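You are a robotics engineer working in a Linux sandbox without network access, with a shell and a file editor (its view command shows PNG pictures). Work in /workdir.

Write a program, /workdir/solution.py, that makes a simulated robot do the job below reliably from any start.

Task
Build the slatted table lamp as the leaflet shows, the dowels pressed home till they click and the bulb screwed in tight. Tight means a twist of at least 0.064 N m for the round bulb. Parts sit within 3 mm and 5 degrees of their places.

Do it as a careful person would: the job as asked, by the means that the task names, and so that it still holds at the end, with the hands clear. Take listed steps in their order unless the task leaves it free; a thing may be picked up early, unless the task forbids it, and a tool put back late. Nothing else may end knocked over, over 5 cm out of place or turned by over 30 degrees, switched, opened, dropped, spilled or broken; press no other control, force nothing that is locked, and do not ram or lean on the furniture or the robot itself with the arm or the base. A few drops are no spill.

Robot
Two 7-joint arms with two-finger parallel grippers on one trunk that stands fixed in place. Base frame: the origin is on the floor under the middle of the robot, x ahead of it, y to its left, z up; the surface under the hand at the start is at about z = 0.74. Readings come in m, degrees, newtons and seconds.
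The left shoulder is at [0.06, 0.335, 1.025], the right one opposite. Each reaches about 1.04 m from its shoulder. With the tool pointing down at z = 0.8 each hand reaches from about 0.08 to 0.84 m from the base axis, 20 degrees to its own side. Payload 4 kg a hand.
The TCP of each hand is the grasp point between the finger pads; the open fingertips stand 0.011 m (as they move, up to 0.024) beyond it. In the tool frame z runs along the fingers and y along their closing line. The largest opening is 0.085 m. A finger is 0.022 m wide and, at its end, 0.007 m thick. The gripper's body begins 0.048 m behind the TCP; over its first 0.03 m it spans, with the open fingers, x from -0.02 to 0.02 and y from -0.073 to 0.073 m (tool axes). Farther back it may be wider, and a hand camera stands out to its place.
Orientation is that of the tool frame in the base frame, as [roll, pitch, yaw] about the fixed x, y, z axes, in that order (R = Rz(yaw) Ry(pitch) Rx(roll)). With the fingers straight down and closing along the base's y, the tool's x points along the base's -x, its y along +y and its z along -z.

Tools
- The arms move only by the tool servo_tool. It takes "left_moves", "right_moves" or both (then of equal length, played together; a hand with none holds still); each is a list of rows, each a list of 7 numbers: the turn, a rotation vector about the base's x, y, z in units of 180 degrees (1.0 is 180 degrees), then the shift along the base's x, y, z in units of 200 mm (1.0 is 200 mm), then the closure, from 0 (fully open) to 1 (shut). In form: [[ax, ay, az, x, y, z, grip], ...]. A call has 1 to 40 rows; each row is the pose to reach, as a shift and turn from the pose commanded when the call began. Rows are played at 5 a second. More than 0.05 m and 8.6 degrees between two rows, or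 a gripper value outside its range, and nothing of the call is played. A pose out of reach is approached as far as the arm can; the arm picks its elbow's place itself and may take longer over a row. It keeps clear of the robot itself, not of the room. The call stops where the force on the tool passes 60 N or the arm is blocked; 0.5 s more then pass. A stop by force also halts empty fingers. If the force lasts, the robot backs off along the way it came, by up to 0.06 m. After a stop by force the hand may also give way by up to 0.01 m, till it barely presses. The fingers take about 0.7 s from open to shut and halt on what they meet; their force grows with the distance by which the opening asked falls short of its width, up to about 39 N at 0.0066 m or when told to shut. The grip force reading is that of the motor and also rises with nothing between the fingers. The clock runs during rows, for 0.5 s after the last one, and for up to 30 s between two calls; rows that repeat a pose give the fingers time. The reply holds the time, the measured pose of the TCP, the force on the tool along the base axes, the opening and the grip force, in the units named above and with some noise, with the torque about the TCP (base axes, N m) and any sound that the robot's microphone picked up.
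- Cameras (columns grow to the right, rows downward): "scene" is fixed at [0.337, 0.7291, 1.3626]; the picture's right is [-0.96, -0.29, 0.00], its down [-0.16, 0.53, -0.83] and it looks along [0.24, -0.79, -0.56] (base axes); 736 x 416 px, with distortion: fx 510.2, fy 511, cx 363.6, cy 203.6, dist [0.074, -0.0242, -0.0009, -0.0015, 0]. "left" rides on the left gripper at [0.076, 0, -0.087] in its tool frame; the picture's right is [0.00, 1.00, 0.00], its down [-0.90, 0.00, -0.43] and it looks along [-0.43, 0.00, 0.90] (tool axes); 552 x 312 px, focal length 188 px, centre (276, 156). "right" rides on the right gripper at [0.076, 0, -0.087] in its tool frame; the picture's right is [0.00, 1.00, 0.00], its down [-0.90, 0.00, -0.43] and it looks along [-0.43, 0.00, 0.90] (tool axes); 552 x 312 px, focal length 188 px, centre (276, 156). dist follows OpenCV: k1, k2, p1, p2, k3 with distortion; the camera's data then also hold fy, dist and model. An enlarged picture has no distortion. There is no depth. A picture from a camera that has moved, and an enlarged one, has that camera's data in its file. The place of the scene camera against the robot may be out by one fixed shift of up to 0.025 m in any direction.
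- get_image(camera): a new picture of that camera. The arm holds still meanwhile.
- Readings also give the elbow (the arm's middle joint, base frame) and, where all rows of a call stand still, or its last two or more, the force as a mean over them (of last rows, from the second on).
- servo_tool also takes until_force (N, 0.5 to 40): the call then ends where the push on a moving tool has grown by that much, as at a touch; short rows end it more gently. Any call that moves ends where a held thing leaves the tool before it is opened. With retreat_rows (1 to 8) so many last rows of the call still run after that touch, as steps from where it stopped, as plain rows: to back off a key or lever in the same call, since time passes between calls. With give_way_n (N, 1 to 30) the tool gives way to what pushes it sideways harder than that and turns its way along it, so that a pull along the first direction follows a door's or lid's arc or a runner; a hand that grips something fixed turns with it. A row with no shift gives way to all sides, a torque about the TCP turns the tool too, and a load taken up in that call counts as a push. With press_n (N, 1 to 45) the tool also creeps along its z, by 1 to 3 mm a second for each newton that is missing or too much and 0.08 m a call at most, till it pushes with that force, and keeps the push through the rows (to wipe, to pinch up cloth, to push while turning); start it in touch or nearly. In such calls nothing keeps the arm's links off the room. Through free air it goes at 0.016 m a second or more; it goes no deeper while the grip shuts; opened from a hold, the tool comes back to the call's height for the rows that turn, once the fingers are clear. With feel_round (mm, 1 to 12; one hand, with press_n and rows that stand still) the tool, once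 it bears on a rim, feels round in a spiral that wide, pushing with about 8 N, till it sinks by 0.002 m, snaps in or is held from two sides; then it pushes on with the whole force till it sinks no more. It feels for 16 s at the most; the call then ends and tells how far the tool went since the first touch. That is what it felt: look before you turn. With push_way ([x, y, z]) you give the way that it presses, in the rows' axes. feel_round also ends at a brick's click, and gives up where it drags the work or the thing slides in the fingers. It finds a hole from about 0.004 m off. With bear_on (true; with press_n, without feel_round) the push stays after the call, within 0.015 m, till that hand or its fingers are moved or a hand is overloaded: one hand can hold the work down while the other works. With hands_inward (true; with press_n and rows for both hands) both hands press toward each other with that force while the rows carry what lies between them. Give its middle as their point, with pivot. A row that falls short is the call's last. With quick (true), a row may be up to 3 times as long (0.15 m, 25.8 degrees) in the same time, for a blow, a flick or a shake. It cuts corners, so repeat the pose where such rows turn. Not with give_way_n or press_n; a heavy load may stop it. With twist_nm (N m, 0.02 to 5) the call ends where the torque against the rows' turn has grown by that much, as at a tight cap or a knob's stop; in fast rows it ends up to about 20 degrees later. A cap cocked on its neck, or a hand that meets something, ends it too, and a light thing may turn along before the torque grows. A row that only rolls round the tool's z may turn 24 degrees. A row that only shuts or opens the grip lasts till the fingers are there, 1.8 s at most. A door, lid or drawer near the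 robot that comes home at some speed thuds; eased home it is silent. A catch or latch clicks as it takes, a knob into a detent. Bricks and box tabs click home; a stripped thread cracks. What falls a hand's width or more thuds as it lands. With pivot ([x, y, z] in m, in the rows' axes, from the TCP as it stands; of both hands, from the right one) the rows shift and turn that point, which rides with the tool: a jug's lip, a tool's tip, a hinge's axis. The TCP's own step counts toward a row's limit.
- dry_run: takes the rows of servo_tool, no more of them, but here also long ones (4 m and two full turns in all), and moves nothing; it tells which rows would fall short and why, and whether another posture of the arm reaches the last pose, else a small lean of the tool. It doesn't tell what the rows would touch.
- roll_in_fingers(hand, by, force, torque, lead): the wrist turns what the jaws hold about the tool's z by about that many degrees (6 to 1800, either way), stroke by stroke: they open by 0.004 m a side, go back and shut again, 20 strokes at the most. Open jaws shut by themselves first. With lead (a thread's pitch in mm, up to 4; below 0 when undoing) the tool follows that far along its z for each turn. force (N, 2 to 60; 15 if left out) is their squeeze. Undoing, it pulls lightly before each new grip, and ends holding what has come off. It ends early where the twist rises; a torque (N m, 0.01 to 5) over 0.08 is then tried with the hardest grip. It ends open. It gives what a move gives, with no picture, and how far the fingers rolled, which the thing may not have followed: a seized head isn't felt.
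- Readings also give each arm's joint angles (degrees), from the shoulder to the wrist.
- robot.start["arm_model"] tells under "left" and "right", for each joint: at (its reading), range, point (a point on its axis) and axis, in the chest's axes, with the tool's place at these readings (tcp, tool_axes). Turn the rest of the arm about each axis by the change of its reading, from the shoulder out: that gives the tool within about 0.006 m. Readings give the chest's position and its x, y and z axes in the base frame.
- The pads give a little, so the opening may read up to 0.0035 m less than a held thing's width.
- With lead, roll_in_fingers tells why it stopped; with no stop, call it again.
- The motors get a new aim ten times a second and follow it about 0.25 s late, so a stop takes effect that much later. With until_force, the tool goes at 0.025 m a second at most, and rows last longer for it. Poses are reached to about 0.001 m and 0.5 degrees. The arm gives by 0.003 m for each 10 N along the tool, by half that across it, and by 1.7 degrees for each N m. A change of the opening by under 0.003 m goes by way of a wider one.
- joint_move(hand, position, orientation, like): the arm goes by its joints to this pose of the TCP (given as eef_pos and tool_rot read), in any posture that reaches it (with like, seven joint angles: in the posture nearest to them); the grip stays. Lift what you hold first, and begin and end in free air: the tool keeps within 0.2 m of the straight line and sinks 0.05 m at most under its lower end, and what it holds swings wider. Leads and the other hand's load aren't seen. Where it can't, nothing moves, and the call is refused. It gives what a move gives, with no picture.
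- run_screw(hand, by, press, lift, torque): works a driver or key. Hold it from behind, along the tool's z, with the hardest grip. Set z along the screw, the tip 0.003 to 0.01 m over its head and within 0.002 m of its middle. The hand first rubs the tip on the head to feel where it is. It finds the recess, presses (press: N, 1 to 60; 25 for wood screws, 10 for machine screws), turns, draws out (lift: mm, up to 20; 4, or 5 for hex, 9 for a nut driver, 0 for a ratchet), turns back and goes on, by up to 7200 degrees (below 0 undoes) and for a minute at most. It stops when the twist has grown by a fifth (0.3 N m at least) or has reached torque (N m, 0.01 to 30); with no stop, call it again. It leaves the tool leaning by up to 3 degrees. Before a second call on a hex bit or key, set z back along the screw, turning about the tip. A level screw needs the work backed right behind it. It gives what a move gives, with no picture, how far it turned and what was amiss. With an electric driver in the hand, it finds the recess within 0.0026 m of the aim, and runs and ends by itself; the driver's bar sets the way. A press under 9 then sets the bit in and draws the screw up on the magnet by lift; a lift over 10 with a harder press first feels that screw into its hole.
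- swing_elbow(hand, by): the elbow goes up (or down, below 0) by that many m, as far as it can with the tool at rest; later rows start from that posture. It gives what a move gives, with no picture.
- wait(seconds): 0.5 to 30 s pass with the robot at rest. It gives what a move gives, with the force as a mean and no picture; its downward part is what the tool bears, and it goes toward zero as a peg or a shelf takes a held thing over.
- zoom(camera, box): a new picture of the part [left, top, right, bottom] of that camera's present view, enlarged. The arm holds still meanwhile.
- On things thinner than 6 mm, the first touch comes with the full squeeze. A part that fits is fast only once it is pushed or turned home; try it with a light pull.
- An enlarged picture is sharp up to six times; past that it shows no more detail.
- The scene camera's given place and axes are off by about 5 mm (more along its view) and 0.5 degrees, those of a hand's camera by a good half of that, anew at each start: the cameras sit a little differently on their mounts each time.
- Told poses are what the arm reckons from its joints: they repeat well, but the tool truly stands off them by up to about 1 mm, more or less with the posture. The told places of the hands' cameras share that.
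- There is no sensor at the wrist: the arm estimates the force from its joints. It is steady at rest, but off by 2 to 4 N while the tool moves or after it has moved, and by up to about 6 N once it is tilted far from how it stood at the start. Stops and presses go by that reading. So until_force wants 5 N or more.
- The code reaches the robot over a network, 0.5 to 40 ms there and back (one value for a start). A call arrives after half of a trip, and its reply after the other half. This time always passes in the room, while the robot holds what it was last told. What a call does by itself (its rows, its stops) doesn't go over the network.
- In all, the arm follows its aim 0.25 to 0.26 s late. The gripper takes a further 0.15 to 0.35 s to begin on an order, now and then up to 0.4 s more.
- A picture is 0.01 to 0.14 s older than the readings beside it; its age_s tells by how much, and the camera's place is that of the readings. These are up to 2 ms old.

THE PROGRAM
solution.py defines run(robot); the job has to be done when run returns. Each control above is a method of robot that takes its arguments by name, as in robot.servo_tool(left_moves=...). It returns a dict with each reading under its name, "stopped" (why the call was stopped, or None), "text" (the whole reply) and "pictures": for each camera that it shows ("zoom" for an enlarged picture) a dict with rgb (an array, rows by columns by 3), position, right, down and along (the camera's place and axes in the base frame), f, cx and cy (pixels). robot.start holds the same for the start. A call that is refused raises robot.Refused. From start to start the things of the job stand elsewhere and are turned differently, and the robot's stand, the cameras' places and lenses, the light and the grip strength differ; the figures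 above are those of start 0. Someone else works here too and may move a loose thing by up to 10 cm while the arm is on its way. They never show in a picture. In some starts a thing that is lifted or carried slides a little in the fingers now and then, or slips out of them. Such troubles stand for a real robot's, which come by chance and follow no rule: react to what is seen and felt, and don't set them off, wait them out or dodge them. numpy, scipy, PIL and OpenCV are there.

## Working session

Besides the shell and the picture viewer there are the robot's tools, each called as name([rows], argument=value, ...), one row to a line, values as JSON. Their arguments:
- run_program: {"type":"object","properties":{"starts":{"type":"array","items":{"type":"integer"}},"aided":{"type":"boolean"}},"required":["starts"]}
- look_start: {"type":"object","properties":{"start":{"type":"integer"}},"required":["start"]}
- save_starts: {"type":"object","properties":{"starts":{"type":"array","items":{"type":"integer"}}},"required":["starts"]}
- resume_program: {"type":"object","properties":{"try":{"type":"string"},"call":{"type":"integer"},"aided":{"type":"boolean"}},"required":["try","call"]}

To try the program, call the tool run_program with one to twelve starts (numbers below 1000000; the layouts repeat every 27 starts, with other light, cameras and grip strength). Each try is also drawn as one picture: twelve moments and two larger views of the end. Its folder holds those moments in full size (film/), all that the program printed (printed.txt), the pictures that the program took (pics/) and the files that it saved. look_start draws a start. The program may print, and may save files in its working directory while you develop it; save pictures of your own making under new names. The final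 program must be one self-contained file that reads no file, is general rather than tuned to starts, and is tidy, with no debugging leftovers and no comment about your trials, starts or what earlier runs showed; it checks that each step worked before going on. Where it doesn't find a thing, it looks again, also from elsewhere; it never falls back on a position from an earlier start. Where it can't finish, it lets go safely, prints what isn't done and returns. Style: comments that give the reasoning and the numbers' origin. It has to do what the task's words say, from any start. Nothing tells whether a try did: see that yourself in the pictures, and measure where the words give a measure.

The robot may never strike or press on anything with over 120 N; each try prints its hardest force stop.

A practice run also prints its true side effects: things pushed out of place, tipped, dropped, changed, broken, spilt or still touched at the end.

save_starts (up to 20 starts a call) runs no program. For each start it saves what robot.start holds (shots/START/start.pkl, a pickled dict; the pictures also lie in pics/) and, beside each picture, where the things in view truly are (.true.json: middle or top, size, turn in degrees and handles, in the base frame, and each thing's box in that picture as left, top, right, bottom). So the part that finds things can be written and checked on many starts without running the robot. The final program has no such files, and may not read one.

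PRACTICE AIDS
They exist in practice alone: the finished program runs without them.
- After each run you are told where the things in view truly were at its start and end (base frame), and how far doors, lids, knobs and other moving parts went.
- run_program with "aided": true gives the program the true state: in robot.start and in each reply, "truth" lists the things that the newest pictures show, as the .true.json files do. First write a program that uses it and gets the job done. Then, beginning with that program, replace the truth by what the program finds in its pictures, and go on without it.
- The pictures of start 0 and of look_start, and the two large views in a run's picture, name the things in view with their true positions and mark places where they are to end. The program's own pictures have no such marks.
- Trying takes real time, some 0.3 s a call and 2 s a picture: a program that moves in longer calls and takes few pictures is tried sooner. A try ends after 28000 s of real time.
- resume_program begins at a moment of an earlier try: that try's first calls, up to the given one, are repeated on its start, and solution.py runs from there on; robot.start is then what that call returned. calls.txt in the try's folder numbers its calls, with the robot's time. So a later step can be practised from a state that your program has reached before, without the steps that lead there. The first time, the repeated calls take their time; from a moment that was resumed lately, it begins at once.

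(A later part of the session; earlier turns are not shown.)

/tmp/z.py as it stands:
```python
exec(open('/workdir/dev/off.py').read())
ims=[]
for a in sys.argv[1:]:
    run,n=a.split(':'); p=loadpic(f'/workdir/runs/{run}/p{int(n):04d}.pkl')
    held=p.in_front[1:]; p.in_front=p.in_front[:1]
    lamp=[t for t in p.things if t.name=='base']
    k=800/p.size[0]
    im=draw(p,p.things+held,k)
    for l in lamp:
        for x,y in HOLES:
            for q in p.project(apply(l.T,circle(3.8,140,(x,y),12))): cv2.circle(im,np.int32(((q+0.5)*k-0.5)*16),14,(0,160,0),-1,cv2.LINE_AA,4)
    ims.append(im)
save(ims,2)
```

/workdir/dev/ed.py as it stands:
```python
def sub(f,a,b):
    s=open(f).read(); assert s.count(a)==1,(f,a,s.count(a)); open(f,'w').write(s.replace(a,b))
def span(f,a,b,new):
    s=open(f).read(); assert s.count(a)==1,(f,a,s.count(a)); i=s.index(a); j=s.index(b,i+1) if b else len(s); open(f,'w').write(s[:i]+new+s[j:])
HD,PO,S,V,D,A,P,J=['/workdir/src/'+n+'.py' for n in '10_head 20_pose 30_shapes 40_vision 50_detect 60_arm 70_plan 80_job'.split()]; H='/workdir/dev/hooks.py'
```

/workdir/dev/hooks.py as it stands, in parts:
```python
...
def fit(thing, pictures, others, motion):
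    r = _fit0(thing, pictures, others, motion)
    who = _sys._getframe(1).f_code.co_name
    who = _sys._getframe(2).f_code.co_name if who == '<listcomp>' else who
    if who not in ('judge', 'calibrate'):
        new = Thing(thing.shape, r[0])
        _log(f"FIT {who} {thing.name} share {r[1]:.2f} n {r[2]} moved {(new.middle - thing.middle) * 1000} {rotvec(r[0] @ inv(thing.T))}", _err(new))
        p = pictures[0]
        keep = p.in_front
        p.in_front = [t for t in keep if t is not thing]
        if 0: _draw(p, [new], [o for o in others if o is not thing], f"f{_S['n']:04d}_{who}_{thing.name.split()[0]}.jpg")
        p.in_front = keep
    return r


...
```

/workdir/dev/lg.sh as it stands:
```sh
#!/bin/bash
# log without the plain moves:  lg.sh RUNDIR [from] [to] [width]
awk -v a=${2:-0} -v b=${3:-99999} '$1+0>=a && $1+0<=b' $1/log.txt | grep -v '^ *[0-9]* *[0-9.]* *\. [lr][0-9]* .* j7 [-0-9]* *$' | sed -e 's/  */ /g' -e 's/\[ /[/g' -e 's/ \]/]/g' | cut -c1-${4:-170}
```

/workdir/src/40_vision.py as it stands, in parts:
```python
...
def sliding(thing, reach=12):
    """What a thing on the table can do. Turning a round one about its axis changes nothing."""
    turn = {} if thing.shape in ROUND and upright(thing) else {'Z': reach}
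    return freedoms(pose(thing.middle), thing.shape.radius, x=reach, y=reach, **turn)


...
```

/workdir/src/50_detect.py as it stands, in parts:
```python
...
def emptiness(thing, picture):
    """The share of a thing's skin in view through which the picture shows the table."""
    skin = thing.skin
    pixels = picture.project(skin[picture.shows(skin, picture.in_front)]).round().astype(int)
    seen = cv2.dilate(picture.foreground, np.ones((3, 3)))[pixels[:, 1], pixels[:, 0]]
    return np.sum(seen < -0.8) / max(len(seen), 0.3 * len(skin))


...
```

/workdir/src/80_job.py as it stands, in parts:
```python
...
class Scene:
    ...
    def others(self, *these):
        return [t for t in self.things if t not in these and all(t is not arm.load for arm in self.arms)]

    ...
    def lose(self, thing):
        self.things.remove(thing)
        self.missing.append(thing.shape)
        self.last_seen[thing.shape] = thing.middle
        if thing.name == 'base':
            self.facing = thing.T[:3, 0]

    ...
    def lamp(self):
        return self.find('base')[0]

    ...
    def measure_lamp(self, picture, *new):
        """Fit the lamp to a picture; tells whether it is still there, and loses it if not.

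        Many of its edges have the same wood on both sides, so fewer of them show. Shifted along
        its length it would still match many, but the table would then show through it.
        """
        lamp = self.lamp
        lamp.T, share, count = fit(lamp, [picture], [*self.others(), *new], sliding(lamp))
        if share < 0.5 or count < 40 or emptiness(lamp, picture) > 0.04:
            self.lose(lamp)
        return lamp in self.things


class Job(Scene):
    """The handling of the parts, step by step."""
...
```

```bash
cd /workdir && bash dev/lg.sh runs/014_start87 123 171 165 | awk '!/FIT measure_load/ || (++n%4==1)'; echo; bash dev/lg.sh runs/014_start89 150 180 165| awk '!/FIT measure_load/ || (++n%4==1)'
```

```text
 123 285.0 INJECTED DROP dowel
 126 290.6 !! Trouble the dowel slipped out of the fingers
 126 290.6 > recover
 127 292.1 > lose dowel[665. 197. 965.]
 128 293.4 > seek_strays
 130 295.4 DISC 1 wanted 1 pics 0.4s: dowel[581 189 745]
 138 309.4 FIT seek_perched rack share 0.99 n 880 moved [-0.3 0.1 0.] [0. 0. 0.] no truth
 138 309.4 FIT seek_perched long slat share 0.99 n 718 moved [-0.2 -0.2 0.] [0. 0. 0.1] err [0.1 -1.3 0.] yaw -0.2 tilt 0.0/0
 138 309.4 FIT seek_perched long slat share 0.96 n 616 moved [-0.1 0. 0.] [0. 0. -0.] err [0.2 -1.1 0.] yaw -0.3 tilt 0.0/0
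 138 309.4 FIT seek_perched long slat share 0.95 n 593 moved [-0.2 -0.5 0.] [0. 0. 0.1] err [0.7 -1.7 0.] yaw -0.5 tilt 0.0/0
 138 309.4 FIT seek_perched bulb share 0.96 n 167 moved [0.1 -0.2 0.] [0. 0. 0.] err [0.5 -1.7 -0.] tilt 0.0/0
 138 309.4 FIT seek_perched dowel share 0.99 n 162 moved [0.1 -0.2 0.] [0. 0. -0.] err [1. -1.9 -0.] tilt 0.0/0
 138 309.4 FIT seek_perched dowel share 0.99 n 166 moved [0.4 -0.1 0.] [0. 0. -0.] err [1.1 -1.8 -0.] tilt 0.0/0
 138 309.4 FIT fit_freely dowel share 0.98 n 257 moved [-0.2 0.5 0.6] [-0. 0. 1.1] err [0.2 -1.8 0.5] tilt 89.9/90
 138 309.4 FIT fit_freely dowel share 0.98 n 257 moved [0. 0.1 0.] [-0. 0.5 0.4] err [0.2 -1.7 0.5] tilt 89.6/90
 138 309.4 FIT fit_freely dowel share 0.98 n 257 moved [0.1 0. 0.1] [-0. 0.1 0.1] err [0.4 -1.7 0.6] tilt 89.6/90
 138 309.4 FIT fit_freely dowel share 0.98 n 257 moved [0. -0. 0.] [-0. 0.2 0.] err [0.4 -1.7 0.6] tilt 89.4/90
 138 309.4 FIT fit_freely dowel share 0.92 n 251 moved [-0.4 -0. 0.2] [-0. 0.1 0.] err [12. -1.1 0.6] tilt 89.3/90
 138 309.4 FIT fit_freely dowel share 0.92 n 251 moved [-0.1 -0. 0.] [-0. 0.5 0.] err [11.9 -1.1 0.7] tilt 88.8/90
 138 309.4 FIT fit_freely dowel share 0.92 n 251 moved [-0.4 -0. 0.] [-0. 0. -0.] err [11.4 -1.1 0.7] tilt 88.8/90
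 138 309.4 FIT fit_freely dowel share 0.92 n 250 moved [-0.1 -0. 0.] [-0. 0.1 -0.] err [11.3 -1.1 0.7] tilt 88.8/90
 138 309.4 FIT fit_freely dowel share 0.91 n 259 moved [-0. -0. 0.2] [0. -0. -0.] err [-11.6 -2.4 0.9] tilt 89.4/90
 138 309.4 FIT fit_freely dowel share 0.91 n 259 moved [-0. 0. 0.] [0. -0.2 -0.] err [-11.6 -2.4 0.9] tilt 89.6/90
 138 309.4 FIT fit_freely dowel share 0.92 n 259 moved [-0. -0. 0.] [-0. 0. 0.] err [-11.6 -2.4 0.9] tilt 89.6/90
 138 309.4 FIT fit_freely dowel share 0.92 n 259 moved [-0. 0. 0.] [0. -0. 0.] err [-11.7 -2.4 1.] tilt 89.6/90
 138 309.4 FIT fit_freely dowel share 0.92 n 251 moved [-0.4 -0. 0.2] [-0. 0.1 0.] err [12. -1.1 0.6] tilt 89.3/90
 138 309.4 FIT fit_freely dowel share 0.92 n 251 moved [-0.1 -0. 0.] [-0. 0.5 0.] err [11.9 -1.1 0.7] tilt 88.8/90
 138 309.4 FIT fit_freely dowel share 0.92 n 251 moved [-0.4 -0. 0.] [-0. 0. -0.] err [11.4 -1.1 0.7] tilt 88.8/90
 138 309.4 FIT fit_freely dowel share 0.92 n 250 moved [-0.1 -0. 0.] [-0. 0.1 -0.] err [11.3 -1.1 0.7] tilt 88.8/90
 138 309.4 FIT fit_freely dowel share 0.91 n 259 moved [-0. -0. 0.2] [0. -0. -0.] err [-11.6 -2.4 0.9] tilt 89.4/90
 138 309.4 FIT fit_freely dowel share 0.91 n 259 moved [-0. 0. 0.] [0. -0.2 -0.] err [-11.6 -2.4 0.9] tilt 89.6/90
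 138 309.4 FIT fit_freely dowel share 0.92 n 259 moved [-0. -0. 0.] [-0. 0. 0.] err [-11.6 -2.4 0.9] tilt 89.6/90
 138 309.4 FIT fit_freely dowel share 0.92 n 259 moved [-0. 0. 0.] [0. -0. 0.] err [-11.7 -2.4 1.] tilt 89.6/90
 138 309.4 FIT fit_freely dowel share 0.92 n 251 moved [-0.4 -0. 0.2] [-0. 0.1 0.] err [12. -1.1 0.6] tilt 89.3/90
 138 309.4 FIT fit_freely dowel share 0.92 n 251 moved [-0.1 -0. 0.] [-0. 0.5 0.] err [11.9 -1.1 0.7] tilt 88.8/90
 138 309.4 FIT fit_freely dowel share 0.92 n 251 moved [-0.4 -0. 0.] [-0. 0. -0.] err [11.4 -1.1 0.7] tilt 88.8/90
 138 309.4 FIT fit_freely dowel share 0.92 n 250 moved [-0.1 -0. 0.] [-0. 0.1 -0.] err [11.3 -1.1 0.7] tilt 88.8/90
 138 309.4 FIT fit_freely dowel share 0.91 n 259 moved [-0. -0. 0.2] [0. -0. -0.] err [-11.6 -2.4 0.9] tilt 89.4/90
 138 309.4 FIT fit_freely dowel share 0.91 n 259 moved [-0. 0. 0.] [0. -0.2 -0.] err [-11.6 -2.4 0.9] tilt 89.6/90
 138 309.4 FIT fit_freely dowel share 0.92 n 259 moved [-0. -0. 0.] [-0. 0. 0.] err [-11.6 -2.4 0.9] tilt 89.6/90
 138 309.4 FIT fit_freely dowel share 0.92 n 259 moved [-0. 0. 0.] [0. -0. 0.] err [-11.7 -2.4 1.] tilt 89.6/90
 138 309.4 PERCH dowel 2.3s [583.4 188.3 745.6] err [0.4 -1.7 0.6] tilt 89.4/90
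 138 309.4 > bring dowel
 138 309.4 > seek_strays
 138 309.4 > pick left dowel at [581.4 188.8 745.] grip [-22.4 0. 11.5] lean 35/55 yaw 3/-120 spare 14
 142 319.3 FIT measure dowel share 1.00 n 74 moved [1.7 -0.8 0.] [0. 0. -0.1] err [0.2 -2.1 0.] tilt 90.0/90
 143 325.3 . l27u6 [501.3 183.9 808.1] [180. -35. 3.] F [0.3 -1.1 -1.3] w24.1 j1 73 j2 52 j7 -96 
 144 325.3 FIT measure dowel share 1.00 n 74 moved [0.3 0.4 0.] [0. 0. -0.] err [0.4 -1.6 0.] tilt 90.0/90
 145 328.3 . l12u6 [530.4 184.9 767.1] [180. -35. 3.] F [0. -0.2 -0.9] w24.1 j1 68 j2 61 j7 -96 
 147 331.3 > insert dowel [-65. 45. 140.]y150 0.0000
 150 341.7 FIT measure_load dowel share 0.96 n 56 moved [1.2 -0.2 -0.] [-0.2 -0.5 -0.] err [-0.2 -0.4 -0.7] tilt 0.6/1
 150 341.7 FIT measure_lamp base share 0.00 n 0 moved [0. 0. 0.] [0. 0. 0.] err [-0.6 -1.2 0.] yaw 0.3 tilt 0.0/0
 150 341.7 > lose base[478. -21. 810.]
 150 341.7 > seek_strays
 151 350.0 off [0.4 1.3 -0.6] [0.1 -0.5 -0.6]
 152 350.0 DISC 1 wanted 1 pics 0.5s: base[478 -21 810]
 154 358.7 FIT measure_load dowel share 0.98 n 57 moved [0. 0. 0.1] [-0. -0.1 0.] err [-0. -0.4 -0.6] tilt 0.4/0
 154 358.7 FIT measure_lamp base share 0.00 n 0 moved [0. 0. 0.] [0. 0. 0.] err [-0.6 -0.7 0.] yaw 0.3 tilt 0.0/0
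 154 358.7 > lose base[478. -21. 810.]
 154 358.7 > seek_strays
 155 366.9 off [-0.2 2.4 -1.2] [0.1 -0.2 -0.4]
 156 366.9 DISC 1 wanted 1 pics 0.5s: base[478 -21 810]
 158 375.6 FIT measure_load dowel share 1.00 n 57 moved [-0.3 -0.1 -0.1] [-0. 0.1 0.] err [0.3 -0.1 -0.7] tilt 0.3/1
 158 375.6 FIT measure_lamp base share 0.00 n 0 moved [0. 0. 0.] [0. 0. 0.] err [-0.5 -0.7 0.] yaw 0.3 tilt 0.0/0
 158 375.6 > lose base[478. -21. 810.]
 158 375.6 > seek_strays
 159 383.8 off [-0.3 2.2 -0.8] [-0. 0. -0.7]
 160 383.8 DISC 1 wanted 1 pics 0.5s: base[478 -21 810]
 162 392.4 FIT measure_load dowel share 1.00 n 56 moved [0.2 0.3 0.1] [0.1 0. -0.] err [0.6 0.5 -1.] tilt 0.1/0
 162 392.4 FIT measure_lamp base share 0.00 n 0 moved [0. 0. 0.] [0. 0. -0.] err [-0.7 -0.5 0.] yaw 0.3 tilt 0.0/0
 162 392.4 > lose base[478. -21. 810.]
 162 392.4 > seek_strays
 163 400.8 off [-0.3 1.9 -1.3] [-0.2 -0.2 -0.2]
 164 400.8 DISC 1 wanted 1 pics 0.5s: base[478 -21 810]
 165 409.5 off [0.5 -1.8 0.8] [0.1 -0.4 -0.]
 166 409.5 FIT measure_load dowel share 1.00 n 57 moved [-0.2 -0.1 -0.1] [0. 0.1 0.] err [-0.3 0. -1.1] tilt 0.3/0
 166 409.5 FIT measure_lamp base share 0.00 n 0 moved [0. 0. 0.] [0. 0. 0.] err [-0.7 -0.7 0.] yaw 0.2 tilt 0.0/0
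 166 409.5 > lose base[478. -21. 810.]
 166 409.5 > seek_strays
 167 418.0 off [-0.1 1.6 -1.] [-0.2 -0.2 -0.5]
 168 418.0 DISC 1 wanted 1 pics 0.6s: base[479 -21 810]
 169 426.7 off [0.3 -1.5 1.5] [-0.2 -0.6 0.1]
 170 426.7 FIT measure_load dowel share 1.00 n 57 moved [-0.1 -0. -0.] [-0. 0. 0.] err [0. 0.2 -1.5] tilt 0.7/1
 170 426.7 FIT measure_lamp base share 0.00 n 0 moved [0. 0. 0.] [0. 0. 0.] err [-0.5 -0.7 0.] yaw 0.2 tilt 0.0/0
 170 426.7 > lose base[479. -21. 810.]
 170 426.7 !! Trouble the dowel does not enter
 170 426.7 > recover
 170 426.7 > put_down [518.5 184.9 745.]y3

 151 326.1 DISC 1 wanted 4 pics 0.6s:
 153 329.0 DISC 1 wanted 5 pics 0.5s:
 153 329.0 FIT seek_perched rack share 0.78 n 781 moved [-0. -0.5 0.] [0. 0. -0.] no truth
 153 329.0 FIT seek_perched long slat share 0.96 n 724 moved [-0.2 -0.3 -0.] [0. 0. -0.1] err [2.1 -0.4 -0.] yaw 0.2 tilt 0.0/0
 153 329.0 FIT seek_perched long slat share 0.92 n 691 moved [-0.3 -0.2 0.] [0. 0. 0.] err [1.7 0.1 0.] yaw -0.3 tilt 0.0/0
 153 329.0 FIT seek_perched long slat share 0.91 n 662 moved [-0.5 -0.4 0.] [0. 0. -0.1] err [1.8 -0.3 0.] yaw -0.2 tilt 0.0/0
 153 329.0 FIT seek_perched dowel share 0.99 n 212 moved [0.2 -0.3 0.] [0. 0. 0.] err [2. -0.8 -0.] tilt 0.0/0
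 153 329.0 FIT fit_freely dowel share 0.69 n 262 moved [1.4 -2.5 -2.] [0. 0.2 -0.3] err [0.6 -0.7 -2.6] tilt 83.4/92
 153 329.0 FIT fit_freely dowel share 0.85 n 240 moved [0.1 -0.3 0.9] [0.2 2.4 -3.9] err [0.7 -1. -1.7] tilt 85.8/92
 153 329.0 FIT fit_freely dowel share 0.84 n 254 moved [0.4 -0.1 1.3] [-0. 0.1 0.1] err [1.1 -1.1 -0.4] tilt 85.9/92
 153 329.0 FIT fit_freely dowel share 0.86 n 265 moved [0.2 0. 0.3] [-0. 0.2 -0.1] err [1.2 -1.1 -0.1] tilt 86.0/92
 153 329.0 FIT fit_freely dowel share 0.61 n 263 moved [-1.2 -1.1 -2.1] [0.4 0.2 -1.1] err [-9.4 -0.9 2.6] tilt 68.9/92
 153 329.0 FIT fit_freely dowel share 0.79 n 261 moved [-0.1 -0.1 -0.5] [-1. 14.9 -0.4] err [-9.5 -1. 2.1] tilt 83.8/92
 153 329.0 FIT fit_freely dowel share 0.77 n 263 moved [-2.1 0. -1.9] [-0. 0.1 0.2] err [-11.5 -0.9 0.1] tilt 83.9/92
 153 329.0 FIT fit_freely dowel share 0.76 n 263 moved [-0.2 -0. -0.1] [-0. 0.2 0.1] err [-11.7 -1. 0.1] tilt 84.2/92
 153 329.0 FIT fit_freely dowel share 0.58 n 233 moved [-1.4 -0. 1.9] [0.1 -0.2 -1.8] err [-29.5 -2. -1.1] tilt 88.2/92
 153 329.0 FIT fit_freely dowel share 0.73 n 256 moved [-0. -0.4 -0.3] [0.1 -0.3 -2.9] err [-29.5 -2.4 -1.4] tilt 87.9/92
 153 329.0 FIT fit_freely dowel share 0.70 n 256 moved [-1.9 -0.2 -0.7] [-0. 0. 0.] err [-31.4 -2.6 -2.1] tilt 87.9/92
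 153 329.0 FIT fit_freely dowel share 0.72 n 247 moved [-0.2 -0. -0.1] [-0. 0.4 -0.] err [-31.6 -2.6 -2.2] tilt 88.2/92
 153 329.0 FIT fit_freely dowel share 0.39 n 168 moved [-0.1 0.9 2.7] [1. 0.4 0.] err [12.3 -0.8 36.3] tilt 2.3/92
 153 329.0 FIT fit_freely dowel share 0.40 n 176 moved [0.3 0.3 -0.1] [0.6 -1.6 0.] err [12.6 -0.5 36.3] tilt 3.9/92
 153 329.0 FIT fit_freely dowel share 0.37 n 167 moved [0.6 0.2 1.8] [0.2 -0. 0.] err [13.2 -0.4 38.1] tilt 3.9/92
 153 329.0 FIT fit_freely dowel share 0.35 n 172 moved [0.3 0.1 0.2] [0.1 -0.3 0.] err [13.6 -0.3 38.3] tilt 4.3/92
 153 329.0 FIT fit_freely dowel share 0.79 n 265 moved [-0.2 -0.1 0.3] [-0. -0. 0.] err [-10.9 -1.8 -0.6] tilt 86.0/92
 153 329.0 FIT fit_freely dowel share 0.79 n 265 moved [-0. 0.1 0.1] [-0.1 1. 0.1] err [-10.9 -1.7 -0.6] tilt 87.0/92
 153 329.0 FIT fit_freely dowel share 0.78 n 264 moved [-0.4 -0.1 0.3] [0. -0.1 -0.] err [-11.3 -1.8 -0.3] tilt 86.9/92
 153 329.0 FIT fit_freely dowel share 0.78 n 265 moved [0.1 0. 0.1] [0. -0.3 -0.] err [-11.3 -1.7 -0.2] tilt 86.5/92
 153 329.0 FIT fit_freely dowel share 0.77 n 267 moved [0.8 0. 0.6] [-0. 0. -0.] err [14. -0.5 1.3] tilt 86.1/92
 153 329.0 FIT fit_freely dowel share 0.77 n 268 moved [-0. 0. 0.2] [-0. 0.4 0.] err [13.9 -0.5 1.4] tilt 86.5/92
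 153 329.0 FIT fit_freely dowel share 0.77 n 268 moved [0.1 -0. 0.1] [0. -0. -0.] err [14. -0.5 1.6] tilt 86.5/92
 153 329.0 FIT fit_freely dowel share 0.78 n 268 moved [-0. 0. 0.] [0. -0.1 -0.] err [14. -0.5 1.6] tilt 86.4/92
 153 329.0 FIT fit_freely dowel share 0.79 n 265 moved [-0.2 -0.1 0.3] [-0. -0. 0.] err [-10.9 -1.8 -0.6] tilt 86.0/92
 153 329.0 FIT fit_freely dowel share 0.79 n 265 moved [-0. 0.1 0.1] [-0.1 1. 0.1] err [-10.9 -1.7 -0.6] tilt 87.0/92
 153 329.0 FIT fit_freely dowel share 0.78 n 264 moved [-0.4 -0.1 0.3] [0. -0.1 -0.] err [-11.3 -1.8 -0.3] tilt 86.9/92
 153 329.0 FIT fit_freely dowel share 0.78 n 265 moved [0.1 0. 0.1] [0. -0.3 -0.] err [-11.3 -1.7 -0.2] tilt 86.5/92
 153 329.0 FIT fit_freely dowel share 0.77 n 267 moved [0.8 0. 0.6] [-0. 0. -0.] err [14. -0.5 1.3] tilt 86.1/92
 153 329.0 FIT fit_freely dowel share 0.77 n 268 moved [-0. 0. 0.2] [-0. 0.4 0.] err [13.9 -0.5 1.4] tilt 86.5/92
 153 329.0 FIT fit_freely dowel share 0.77 n 268 moved [0.1 -0. 0.1] [0. -0. -0.] err [14. -0.5 1.6] tilt 86.5/92
 153 329.0 FIT fit_freely dowel share 0.78 n 268 moved [-0. 0. 0.] [0. -0.1 -0.] err [14. -0.5 1.6] tilt 86.4/92
 153 329.0 FIT fit_freely dowel share 0.79 n 265 moved [-0.2 -0.1 0.3] [-0. -0. 0.] err [-10.9 -1.8 -0.6] tilt 86.0/92
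 153 329.0 FIT fit_freely dowel share 0.79 n 265 moved [-0. 0.1 0.1] [-0.1 1. 0.1] err [-10.9 -1.7 -0.6] tilt 87.0/92
 153 329.0 FIT fit_freely dowel share 0.78 n 264 moved [-0.4 -0.1 0.3] [0. -0.1 -0.] err [-11.3 -1.8 -0.3] tilt 86.9/92
 153 329.0 FIT fit_freely dowel share 0.78 n 265 moved [0.1 0. 0.1] [0. -0.3 -0.] err [-11.3 -1.7 -0.2] tilt 86.5/92
 153 329.0 FIT fit_freely dowel share 0.77 n 267 moved [0.8 0. 0.6] [-0. 0. -0.] err [14. -0.5 1.3] tilt 86.1/92
 153 329.0 FIT fit_freely dowel share 0.77 n 268 moved [-0. 0. 0.2] [-0. 0.4 0.] err [13.9 -0.5 1.4] tilt 86.5/92
 153 329.0 FIT fit_freely dowel share 0.77 n 268 moved [0.1 -0. 0.1] [0. -0. -0.] err [14. -0.5 1.6] tilt 86.5/92
 153 329.0 FIT fit_freely dowel share 0.78 n 268 moved [-0. 0. 0.] [0. -0.1 -0.] err [14. -0.5 1.6] tilt 86.4/92
 153 329.0 PERCH dowel 2.9s [718.2 219.9 767.9] err [1.2 -1.1 -0.1] tilt 86.0/92
 153 329.0 > bring dowel
 153 329.0 > seek_strays
 153 329.0 > pick left dowel at [718.2 219.9 767.9] grip [-14.3 -16.2 11.2] lean 45/49 yaw 3/-138 spare 14
 157 340.1 FIT measure dowel share 0.95 n 75 moved [0.7 -0.3 0.] [-0. 0. 0.8] err [1.9 -1.4 -0.1] tilt 86.0/92
 158 345.7 . l25u6 [628.6 214.7 821.] [180. -45. 4.] F [-0.7 -0.4 -0.6] w24.0 j1 46 j2 47 j7 -45 
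 160 346.8 FIT measure dowel share 0.95 n 75 moved [-0.4 -0.1 0.] [-0. 0. -0.] err [1.5 -1.5 -0.1] tilt 86.0/92
 161 349.8 . l12u6 [663. 215.8 786.1] [-180. -45. 4.] F [-1.9 -0.3 -0.3] w24.0 j1 43 j2 53 j7 -46 
 163 352.8 > insert dowel [65. -45. 140.]y30 0.0000
 166 362.9 FIT measure_load dowel share 1.00 n 54 moved [1.3 -0.2 0.3] [-0.2 -0.4 -0.] err [1.4 -0.3 0.5] tilt 0.5/1
 166 362.9 FIT measure_lamp base share 0.00 n 0 moved [0. 0. 0.] [0. 0. 0.] err [0.9 -1.3 0.] yaw 0.2 tilt 0.0/0
 166 362.9 > lose base[521. -61. 810.]
 166 362.9 > seek_strays
 169 372.2 DISC 1 wanted 1 pics 0.5s: base[522 -61 810]
 172 382.0 FIT measure_load dowel share 1.00 n 54 moved [-0.4 -0.1 -0.1] [-0.1 0. 0.] err [1.2 -0.6 0.3] tilt 0.1/1
 172 382.0 FIT measure_lamp base share 0.00 n 0 moved [0. 0. 0.] [0. 0. 0.] err [1.7 -0.8 0.] yaw 0.2 tilt 0.0/0
 172 382.0 > lose base[522. -61. 810.]
 172 382.0 > seek_strays
 175 391.3 DISC 1 wanted 1 pics 0.5s: base[522 -61 810]
 178 401.1 FIT measure_load dowel share 1.00 n 54 moved [-0. 0.6 -0.1] [0.2 0.1 0.] err [0.6 -0.8 0.8] tilt 0.2/1
 178 401.1 FIT measure_lamp base share 0.00 n 0 moved [0. 0. 0.] [0. 0. 0.] err [1.8 -0.9 0.] yaw 0.2 tilt 0.0/0
 178 401.1 > lose base[522. -61. 810.]
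 178 401.1 > seek_strays
```

```bash
cd /workdir && sed -i 's/^        return$/        return/' dev/hooks.py && python3 - <<'E'
exec(open('/workdir/dev/ed.py').read())
sub(H,"if who not in ('judge', 'calibrate'):","if who not in ('judge', 'calibrate', 'fit_freely', '<genexpr>', 'seek_perched'):")
E
grep -n "grip.*lean" runs/014_start8[568]/log.txt | grep dowel | grep -v "lean [0-9]/\|lean [12][0-9]/" | cut -c1-200 | head; n=$(grep "grip.*lean" runs/014_start88/log.txt | grep dowel | grep -v "lean [0-9]/\|lean [12][0-9]/" | head -1 | awk '{print $1}'); grep "measure_lamp" runs/014_start88/log.txt | awk -v n=$n '$1>n' | head -3; python3 /tmp/z.py 014_start87:150 014_start89:166
```

```text
runs/014_start85/log.txt:215: 118  273.4   > pick left dowel at [755.6 210.3 771. ] grip [  7.   20.  119.8] lean 45/46 yaw 9/-109 spare 14
runs/014_start85/log.txt:374: 197  423.7   > pick right dowel at [690.2 147.6 745. ] grip [-22.4   0.   80.5] lean 35/55 yaw 41/-45 spare 14
runs/014_start86/log.txt:223: 126  278.4   > pick left dowel at [674.  208.9 745. ] grip [-22.4   0.   72.5] lean 35/55 yaw -6/-120 spare 8
runs/014_start88/log.txt:348: 220  466.2   > pick left dowel at [420. 340. 745.] grip [-21.    0.  120.3] lean 45/45 yaw -0/-75 spare 14
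 234  495.1    FIT measure_lamp base share 0.97 n 144 moved [-0.1 -0.6  0. ] [ 0.  0. -0.] err [ 0.5 -0.7  0. ] yaw -0.1 tilt 0.0/0
 236  501.3    FIT measure_lamp base share 0.95 n 183 moved [-0.1  0.   0. ] [0. 0. 0.] err [ 0.4 -0.6  0. ] yaw -0.1 tilt 0.0/0
 265  555.1    FIT measure_lamp base share 0.94 n 221 moved [ 0.7 -0.7 -0. ] [0. 0. 0.] err [ 0.5 -0.4 -0. ] yaw -0.1 tilt 0.0/0
```

View /tmp/m.png

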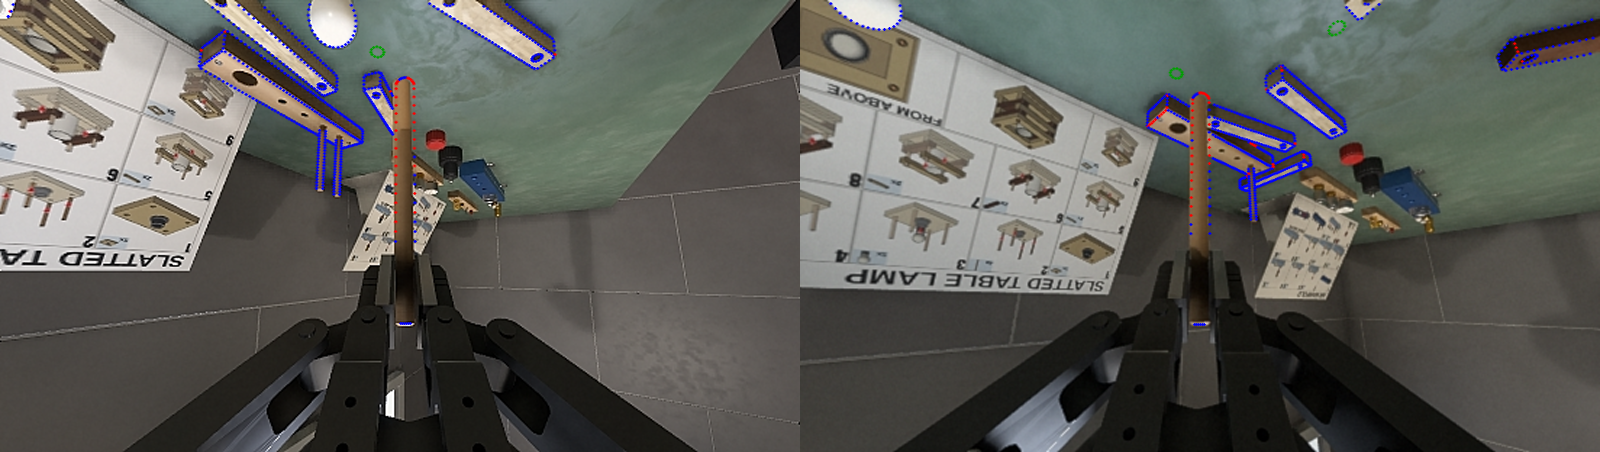

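```bash
cd /workdir && cat > /tmp/e.py <<'E'
exec(open('/workdir/dev/ed.py').read())
span(J,"""        lamp = self.lamp
        lamp.T, share, count = fit(lamp, [picture], [*self.others(), *new]""","        return lamp in self.things","""        lamp = self.lamp
        found = fit(lamp, [picture], [*self.others(), *new], sliding(lamp))
        in_view = found.count >= 40     # a hand that leans far looks past the lamp
        if in_view:
            lamp.T = found.T
        if (in_view and found.share < 0.5) or emptiness(lamp, picture) > 0.04:
            self.lose(lamp)
""")
E
python3 /tmp/e.py; grep -n "INJECT\|STEP\|!!" runs/014_start85/log.txt | tail -22 | cut -c1-120;  grep -n "INJECT\|STEP\|!!" runs/014_start88/log.txt | tail -8 | cut -c1-120; ls runs/014_start85 | grep -v "pkl$"
```

```text
62:  48  136.8     INJECTED DROP long slat
64:  51  142.6     !! Trouble the long slat slipped out of the fingers
124:  92  224.2  ===== STEP 0 dowel
139: 103  246.9    INJECTED DROP dowel
141: 106  252.6    !! Trouble the dowel slipped out of the fingers
260: 145  334.1  ===== STEP 1 dowel
307: 171  380.2  ===== STEP 2 dowel
322: 182  398.6    INJECTED DROP dowel
324: 185  404.3    !! Trouble the dowel slipped out of the fingers
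418: 223  487.3  ===== STEP 3 dowel
465: 247  534.0  ===== STEP 4 bulb
480: 258  553.0    INJECTED DROP bulb
482: 261  559.4    !! Trouble the bulb slipped out of the fingers
600: 335  777.1  ===== STEP 5 tube shade
643: 358  821.2  ===== STEP 6 long slat
689: 381  867.4  ===== STEP 7 long slat
704: 390  884.5    INJECTED DROP long slat
706: 393  890.8    !! Trouble the long slat slipped out of the fingers
923: 530 1140.1  ===== STEP 11 long slat
968: 553 1183.2  ===== STEP 12 short slat
1017: 577 1229.2  ===== STEP 13 short slat
1038: 588 1250.2    INJECTED DROP short slat
1040: 591 1256.7    !! Trouble the short slat slipped out of the fingers
1092: 623 1311.9  ===== STEP 14 frame
1144: 654 1382.9    !! Trouble the frame slipped out of the fingers
1160: 660 1398.5   !! Trouble the lamp has been moved
calls.txt
film
film.png
log.txt
pics
printed.txt
solution.py
```

```bash
cd /workdir && cat runs/014_start85/printed.txt | sort | uniq -c | head; bash dev/lg.sh runs/014_start85 390 440 150 | grep -v "genexpr\|fit_freely\|seek_perched \|measure_load" | head -50;  tail -30 runs/014_start85/log.txt | cut -c1-150 | grep -v "genexpr\|fit_freely"
```

```text
      1 Stopped, because a step kept failing. Not fitted: long slat, short slat, short slat, long slat, long slat, short slat, short slat, frame.
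      1 Trying again: the bulb slipped out of the fingers.
      2 Trying again: the dowel slipped out of the fingers.
      2 Trying again: the long slat slipped out of the fingers.
      1 calls 444 pics 131 t 957 real 866 cpu 44
 390 884.5 > insert long slat [0. 45. 26.]y180 0.0600
 390 884.5 INJECTED DROP long slat
 393 890.8 !! Trouble the long slat slipped out of the fingers
 393 890.8 > recover
 394 892.5 > lose long slat[634. 220. 912.]
 395 893.9 > seek_strays
 397 898.6 DISC 1 wanted 1 pics 0.4s: long slat[635 215 751]
 397 898.6 > bring long slat
 397 898.6 > seek_strays
 397 898.6 > pick left long slat at [635.5 214.8 751.] grip [-54. 0. 28.2] lean 0/0 yaw -81/-75 spare 14
 401 905.6 FIT measure long slat share 1.00 n 118 moved [-0.3 -0.4 0.] [0. 0. -0.1] err [0.2 -0.6 0.] yaw -0.1 tilt 0.0/0
 401 905.6 FIT measure long slat share 0.56 n 118 moved [0.6 -0.3 0.] [0. 0. -0.1] err [1.1 -0.5 1.] yaw -0.1 tilt 90.0/0
 402 911.1 . l24u6 [643.1 160.9 819.] [180. -0. -81.] F [-0.1 0.8 0.1] w38.0 j1 11 j2 53 j7 59 
 404 912.2 FIT measure long slat share 1.00 n 107 moved [0.1 0.2 0.] [0. 0. 0.] err [0.3 -0.3 0.] yaw -0.1 tilt 0.0/0
 404 912.2 FIT measure long slat share 0.65 n 91 moved [1. -0. 0.] [0. 0. -0.] err [1.1 -0.6 1.] yaw -0.1 tilt 90.0/0
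 405 915.3 . l12u6 [643.6 160.9 768.1] [-180. 0. -81.] F [0.8 -0.3 0.2] w38.0 j1 12 j2 57 j7 59 
 407 918.6 > insert long slat [0. 45. 26.]y180 0.0600
 410 923.6 FIT measure_lamp base share 0.66 n 191 moved [-4.7 -1.3 0.] [0. 0. -0.4] err [-4.4 -1.5 0.] yaw -0.7 tilt 0.0/0
 411 925.3 . l5u6 [611.9 -64.1 916.] [180. 0. -76.] F [1.5 0. -3.6] w24.0 j1 33 j2 60 j7 38 
 412 925.3 FIT measure_lamp base share 0.65 n 192 moved [-0. -0. 0.] [0. 0. 0.1] err [-4.4 -1.5 0.] yaw -0.7 tilt 0.0/0
 414 929.2 . l10u12 [613.8 -64.5 907.8] [-180. 0. -76.] F [0.8 -0.3 10.8] w24.0 j1 33 j2 61 j7 38 
 414 929.2 off [1.4 -0.2 8.7] [0.2 -0.4 0.1]
 415 930.3 off [-1.5 0.3 -8.6] [-0. 0.2 0.]
 417 932.8 . l3u6 [612.3 -64.5 916.9] [-180. 0. -76.] F [0.8 0.5 -2.] w24.0 j1 33 j2 60 j7 38 
 418 932.8 FIT measure_lamp base share 0.85 n 192 moved [4.7 1. 0.] [0. 0. 0.2] err [0.3 -0.5 0.] yaw -0.4 tilt 0.0/0
 420 936.7 . l9u12 [616.9 -62.1 900.6] [-180. 0. -76.] F [1. -0.4 2.1] w24.0 j1 33 j2 62 j7 38 
 421 940.2 . l26u12 [618.4 -65.7 872.8] [-180. -0. -76.] F [1.2 -1.5 -2.1] w24.0 j1 33 j2 62 j7 37 STOP row 15
 421 940.2 > release
 423 943.2 > lose long slat[605. -13. 855.]
 423 943.2 > inspect long slat
 425 945.0 FIT inspect base share 0.59 n 273 moved [-0.3 -0. 0.] [0. 0. -0.] err [-0. -0.5 0.] yaw -0.4 tilt 0.0/0
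 425 945.0 FIT inspect long slat share 0.05 n 77 moved [-0.3 -0.1 -0.] [0. -0. -0.1] err [-1.8 2.7 -85.] yaw -0.5 tilt 0.1/6
 425 945.0 FIT inspect long slat share 0.05 n 77 moved [-0.9 -0.2 -2.5] [-0. -0.2 -0.3] err [-2.3 2.6 -71.5] yaw -0.7 tilt 0.2/6
 425 945.0 FIT inspect long slat share 0.40 n 77 moved [-0.2 -0.1 17.3] [-0. 0. 0.5] err [-1.7 2.7 -21.7] yaw 0.1 tilt 0.0/6
 425 945.0 FIT inspect long slat share 0.87 n 75 moved [0.9 -0.2 11.8] [0.3 0.2 -0.4] err [-0.6 2.6 2.8] yaw -0.8 tilt 0.4/6
 425 945.0 FIT inspect long slat share 0.80 n 85 moved [1.2 -0.2 -16.6] [0.4 0.3 0.2] err [-0.3 2.7 4.4] yaw -0.3 tilt 0.5/6
 425 945.0 < inspect 0.0878 cpu 0.2
 425 945.0 > push_home long slat 0.0878
 425 945.0 > inspect long slat
 426 945.0 FIT inspect base share 0.59 n 273 moved [-0. -0. 0.] [0. 0. -0.] err [-0.1 -0.5 0.] yaw -0.5 tilt 0.0/0
 426 945.0 FIT inspect long slat share 0.05 n 77 moved [0.5 0.1 -0.] [0.1 0.1 -0.7] err [-1. 2.9 -85.] yaw -1.2 tilt 0.2/6
 426 945.0 FIT inspect long slat share 0.09 n 77 moved [-0.7 -0.2 -0.2] [0. -0.1 -0.4] err [-2.2 2.6 -69.2] yaw -0.9 tilt 0.1/6
 426 945.0 FIT inspect long slat share 0.38 n 77 moved [-0.8 -0.3 7.6] [0. -0.1 0.5] err [-2.3 2.5 -31.4] yaw 0.1 tilt 0.1/6
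 426 945.0 FIT inspect long slat share 0.85 n 75 moved [0.9 -0.3 12.] [0.2 0.2 -0.4] err [-0.6 2.5 3.] yaw -0.8 tilt 0.3/6
 426 945.0 FIT inspect long slat share 0.79 n 85 moved [1.2 -0.1 -16.5] [0.4 0.3 0.2] err [-0.3 2.7 4.5] yaw -0.2 tilt 0.5/6
 426 945.0 < inspect 0.0880 cpu 0.2
 426 945.0 > push_home long slat 0.0880
 426 945.0 > inspect long slat
 427 945.0 FIT inspect base share 0.59 n 273 moved [0.1 0. 0.] [0. 0. -0.] err [0. -0.5 0.] yaw -0.5 tilt 0.0/0
 427 945.0 FIT inspect long slat share 0.06 n 77 moved [-0.6 -0.2 0.] [-0. -0.1 0.1] err [-2. 2.6 -85.] yaw -0.4 tilt 0.1/6
 439  945.0  > inspect long slat
 440  945.0   FIT inspect base share 0.59 n 273 moved [-0.1 -0.   0. ] [0. 0. 0.] err [-0.  -0.5  0. ] yaw -0.4 tilt 0.0/0
 440  945.0   FIT inspect long slat share 0.06 n 77 moved [-0.7 -0.2  0. ] [-0.  -0.1  0.2] err [ -2.2   2.6 -85. ] yaw -0.3 tilt 0.1/6
 440  945.0   FIT inspect long slat share 0.08 n 77 moved [-0.6 -0.2 -0.3] [ 0.  -0.1 -0.6] err [ -2.1   2.7 -69.3] yaw -1.0 tilt 0.1/6
 440  945.0   FIT inspect long slat share 0.36 n 77 moved [-0.8 -0.3  7.6] [ 0.  -0.1  0.5] err [ -2.3   2.5 -31.4] yaw 0.0 tilt 0.1/6
 440  945.0   FIT inspect long slat share 0.87 n 75 moved [ 0.9 -0.3 12. ] [ 0.2  0.2 -0.4] err [-0.6  2.5  3. ] yaw -0.8 tilt 0.3/6
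 440  945.0   FIT inspect long slat share 0.80 n 85 moved [  1.1  -0.1 -16.1] [0.1 0.3 0.2] err [-0.3  2.7  4.9] yaw -0.3 tilt 0.3/6
 440  945.0  < inspect 0.0880 cpu 0.2
 440  945.0  > push_home long slat 0.0880
 440  945.0  > inspect long slat
 441  945.0   FIT inspect base share 0.59 n 273 moved [0. 0. 0.] [ 0.  0. -0.] err [-0.  -0.5  0. ] yaw -0.5 tilt 0.0/0
 441  945.0   FIT inspect long slat share 0.06 n 77 moved [-0.7 -0.2 -0. ] [ 0.1 -0.1  0.2] err [ -2.2   2.6 -85. ] yaw -0.2 tilt 0.1/6
 441  945.0   FIT inspect long slat share 0.09 n 77 moved [-0.5 -0.1 -1.7] [ 0.  -0.1 -0.6] err [ -1.9   2.7 -70.7] yaw -1.1 tilt 0.1/6
 441  945.0   FIT inspect long slat share 0.40 n 77 moved [-0.3 -0.2 17.3] [-0.  -0.   0.6] err [ -1.7   2.7 -21.7] yaw 0.1 tilt 0.0/6
 441  945.0   FIT inspect long slat share 0.85 n 75 moved [ 0.9 -0.2 11.8] [ 0.4  0.2 -0.3] err [-0.6  2.6  2.8] yaw -0.8 tilt 0.4/6
 441  945.0   FIT inspect long slat share 0.79 n 85 moved [  1.1  -0.  -16.2] [0.1 0.3 0.2] err [-0.3  2.8  4.8] yaw -0.3 tilt 0.3/6
 441  945.0  < inspect 0.0878 cpu 0.2
 441  945.0  > push_home long slat 0.0878
 441  945.0  > inspect long slat
 442  945.0   FIT inspect base share 0.59 n 273 moved [-0.  -0.1  0. ] [ 0.  0. -0.] err [-0.  -0.5 -0. ] yaw -0.5 tilt 0.0/0
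 442  945.0   FIT inspect long slat share 0.05 n 77 moved [-0.3 -0.1 -0. ] [ 0.  -0.  -0.2] err [ -1.7   2.7 -85. ] yaw -0.7 tilt 0.0/6
 442  945.0   FIT inspect long slat share 0.08 n 77 moved [ -0.4  -0.1 -12.3] [ 0.  -0.1 -0.2] err [ -1.8   2.6 -81.3] yaw -0.7 tilt 0.1/6
 442  945.0   FIT inspect long slat share 0.40 n 77 moved [-0.3 -0.2 17.4] [-0.   0.   0.6] err [ -1.7   2.6 -21.6] yaw 0.1 tilt 0.0/6
 442  945.0   FIT inspect long slat share 0.84 n 75 moved [ 0.8 -0.2 12. ] [ 0.3  0.2 -0.3] err [-0.6  2.6  3. ] yaw -0.8 tilt 0.4/6
 442  945.0   FIT inspect long slat share 0.81 n 85 moved [  1.3  -0.4 -16.2] [0.4 0.3 0.2] err [-0.2  2.4  4.8] yaw -0.2 tilt 0.5/6
 442  945.0  < inspect 0.0880 cpu 0.2
 442  945.0  > push_home long slat 0.0880
 442  945.0  > recover
 443  951.8   . l4 [604.3  -9.9 959.8] [-180.    0.  -76.] F [ 1.9  0.5 -2.1] w31.2 j1 29 j2 52 j7 40 
 444  957.1  . l24 [ 399.8  519.6 1029.8] [180.   0.   0.] F [ 0.4 -0.4 -0.6] w31.2 j1 -18 j2 12 j7 33 
```

View /workdir/runs/014_start85/film.png

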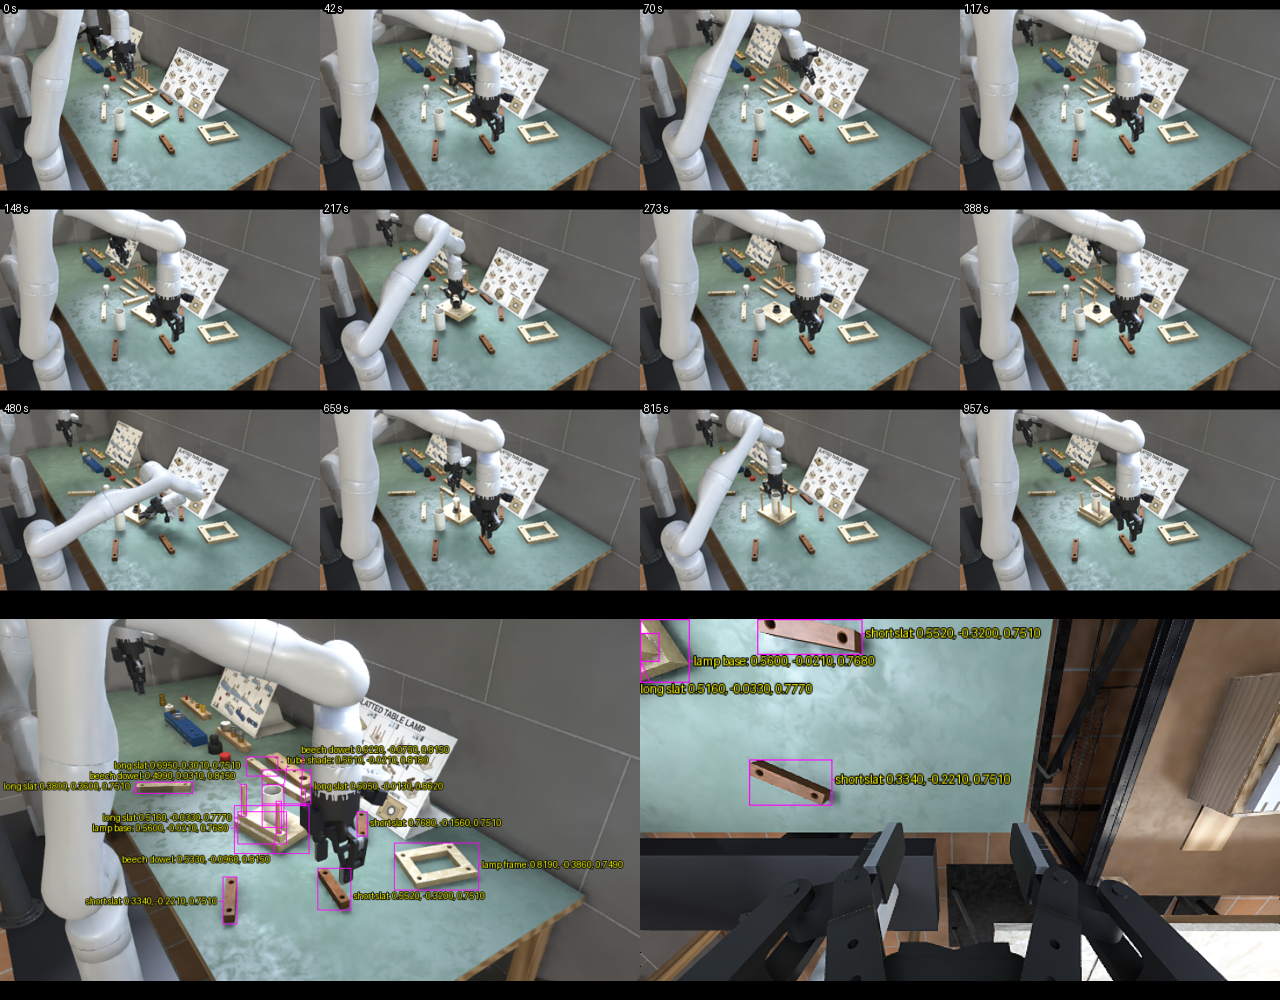

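```bash
cd /workdir && bash dev/lg.sh runs/014_start88 640 700 150 | grep -v "genexpr\|fit_freely\|seek_perched " | head -50; ls runs/014_start88/p06[5-9]*
```

```text
 641 1351.0 DISC 1 wanted 1 pics 0.3s:
 643 1353.7 DISC 1 wanted 2 pics 0.4s:
 645 1357.5 DISC 1 wanted 3 pics 0.6s: base[402 -99 810]
 647 1364.3 FIT measure_load frame share 0.90 n 248 moved [0.1 0.1 -0.] [-0. 0.1 0.] err [0.5 -0.7 -0.8] yaw -0.5 tilt 0.3/1
 647 1364.3 FIT measure_load frame share 0.91 n 248 moved [0.1 0.1 0.] [-0.1 0.1 0.] err [0.5 -0.7 -0.8] yaw -0.5 tilt 0.3/1
 647 1364.3 FIT measure_load frame share 0.91 n 248 moved [0. 0.1 0.1] [-0.1 0.1 0.] err [0.5 -0.7 -0.7] yaw -0.5 tilt 0.4/1
 647 1364.3 FIT measure_load frame share 0.91 n 248 moved [0. 0.1 0.1] [-0.1 0.1 0.] err [0.5 -0.7 -0.7] yaw -0.5 tilt 0.3/1
 647 1364.3 FIT measure_lamp base share 0.71 n 291 moved [-0.8 -0.9 0.] [0. 0. 0.2] err [0.7 -1.2 0.] yaw 0.0 tilt 0.0/0
 647 1364.3 > lose base[401. -100. 810.]
 647 1364.3 > seek_strays
 649 1370.4 DISC 1 wanted 1 pics 0.3s:
 651 1373.1 DISC 1 wanted 2 pics 0.3s:
 653 1376.8 DISC 1 wanted 3 pics 0.6s: base[401 -99 810]
 654 1382.9 . r28 [344.4 -135.4 940.7] [180. -0. 116.] F [-0.1 -0.5 0.6] w0.0 j1 16 j2 14 j7 75 STOP stopped in row 25 (right hand): the held thing le
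 654 1382.9 TEXT ["right joints allow a turn about the tool's z of: [270.0, -170.0]", 'stopped in row 25 (right hand): the held thing left the tool; t
 654 1382.9 !! Trouble the frame slipped out of the fingers
 654 1382.9 > recover
 655 1384.7 > lose frame[406. -106. 912.]
 656 1386.0 > inspect frame
 658 1390.7 FIT inspect base share 0.31 n 344 moved [4.5 -6.3 -0.] [0. 0. -3.4] err [6. -6.6 -0.] yaw -3.5 tilt 0.0/0
 658 1390.7 FIT inspect frame share 0.09 n 170 moved [0.6 0.5 0.] [-0.3 -0. -0.8] err [-12.9 9.2 -26.] yaw 5.1 tilt 0.3/0
 658 1390.7 FIT inspect frame share 0.14 n 187 moved [0.6 0.1 -15.4] [0.3 0.1 -0.2] err [-12.9 8.8 -25.4] yaw 5.7 tilt 0.3/0
 660 1398.5 FIT inspect base share 0.25 n 378 moved [5.4 -6.2 -0.] [0. 0. -2.9] err [6.9 -6.5 -0.] yaw -2.9 tilt 0.0/0
 660 1398.5 FIT inspect frame share 0.20 n 188 moved [0.6 0.3 -0.] [-0.1 0.2 0.1] err [-12.9 9. -26.] yaw 6.1 tilt 0.2/0
 660 1398.5 FIT inspect frame share 0.24 n 218 moved [0.6 0.2 -15.8] [-0. 0.1 0.] err [-12.9 8.9 -25.8] yaw 6.0 tilt 0.1/0
 660 1398.5 FIT measure_lamp base share 0.32 n 378 moved [4.6 -11.3 -0.] [0. 0. -0.3] err [6.1 -11.6 -0.] yaw -0.4 tilt 0.0/0
 660 1398.5 > lose base[406. -111. 810.]
 660 1398.5 !! Trouble the lamp has been moved
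 660 1398.5 > recover
 661 1400.0 > seek_strays
 664 1409.3 DISC 2 wanted 1 pics 0.9s:
 666 1412.5 DISC 2 wanted 2 pics 1.2s:
 668 1417.0 DISC 2 wanted 3 pics 1.2s:
 670 1423.0 DISC 2 wanted 4 pics 0.9s:
 672 1426.1 DISC 2 wanted 5 pics 1.0s:
 674 1432.0 DISC 2 wanted 1 pics 1.0s:
 676 1435.4 DISC 2 wanted 2 pics 1.2s:
 678 1439.9 DISC 2 wanted 3 pics 1.0s:
 680 1445.9 DISC 2 wanted 4 pics 1.1s:
 682 1449.2 DISC 2 wanted 5 pics 1.0s:
 682 1449.2 PERCH frame 5.8s none
 700 1491.0 DISC 2 wanted 8 pics 1.7s:
runs/014_start88/p0651.pkl
runs/014_start88/p0653.pkl
runs/014_start88/p0658.pkl
runs/014_start88/p0660.pkl
runs/014_start88/p0664.pkl
runs/014_start88/p0666.pkl
runs/014_start88/p0668.pkl
runs/014_start88/p0670.pkl
runs/014_start88/p0672.pkl
runs/014_start88/p0674.pkl
runs/014_start88/p0676.pkl
runs/014_start88/p0678.pkl
runs/014_start88/p0680.pkl
runs/014_start88/p0682.pkl
runs/014_start88/p0685.pkl
runs/014_start88/p0687.pkl
runs/014_start88/p0689.pkl
runs/014_start88/p0691.pkl
runs/014_start88/p0694.pkl
runs/014_start88/p0696.pkl
runs/014_start88/p0698.pkl
```

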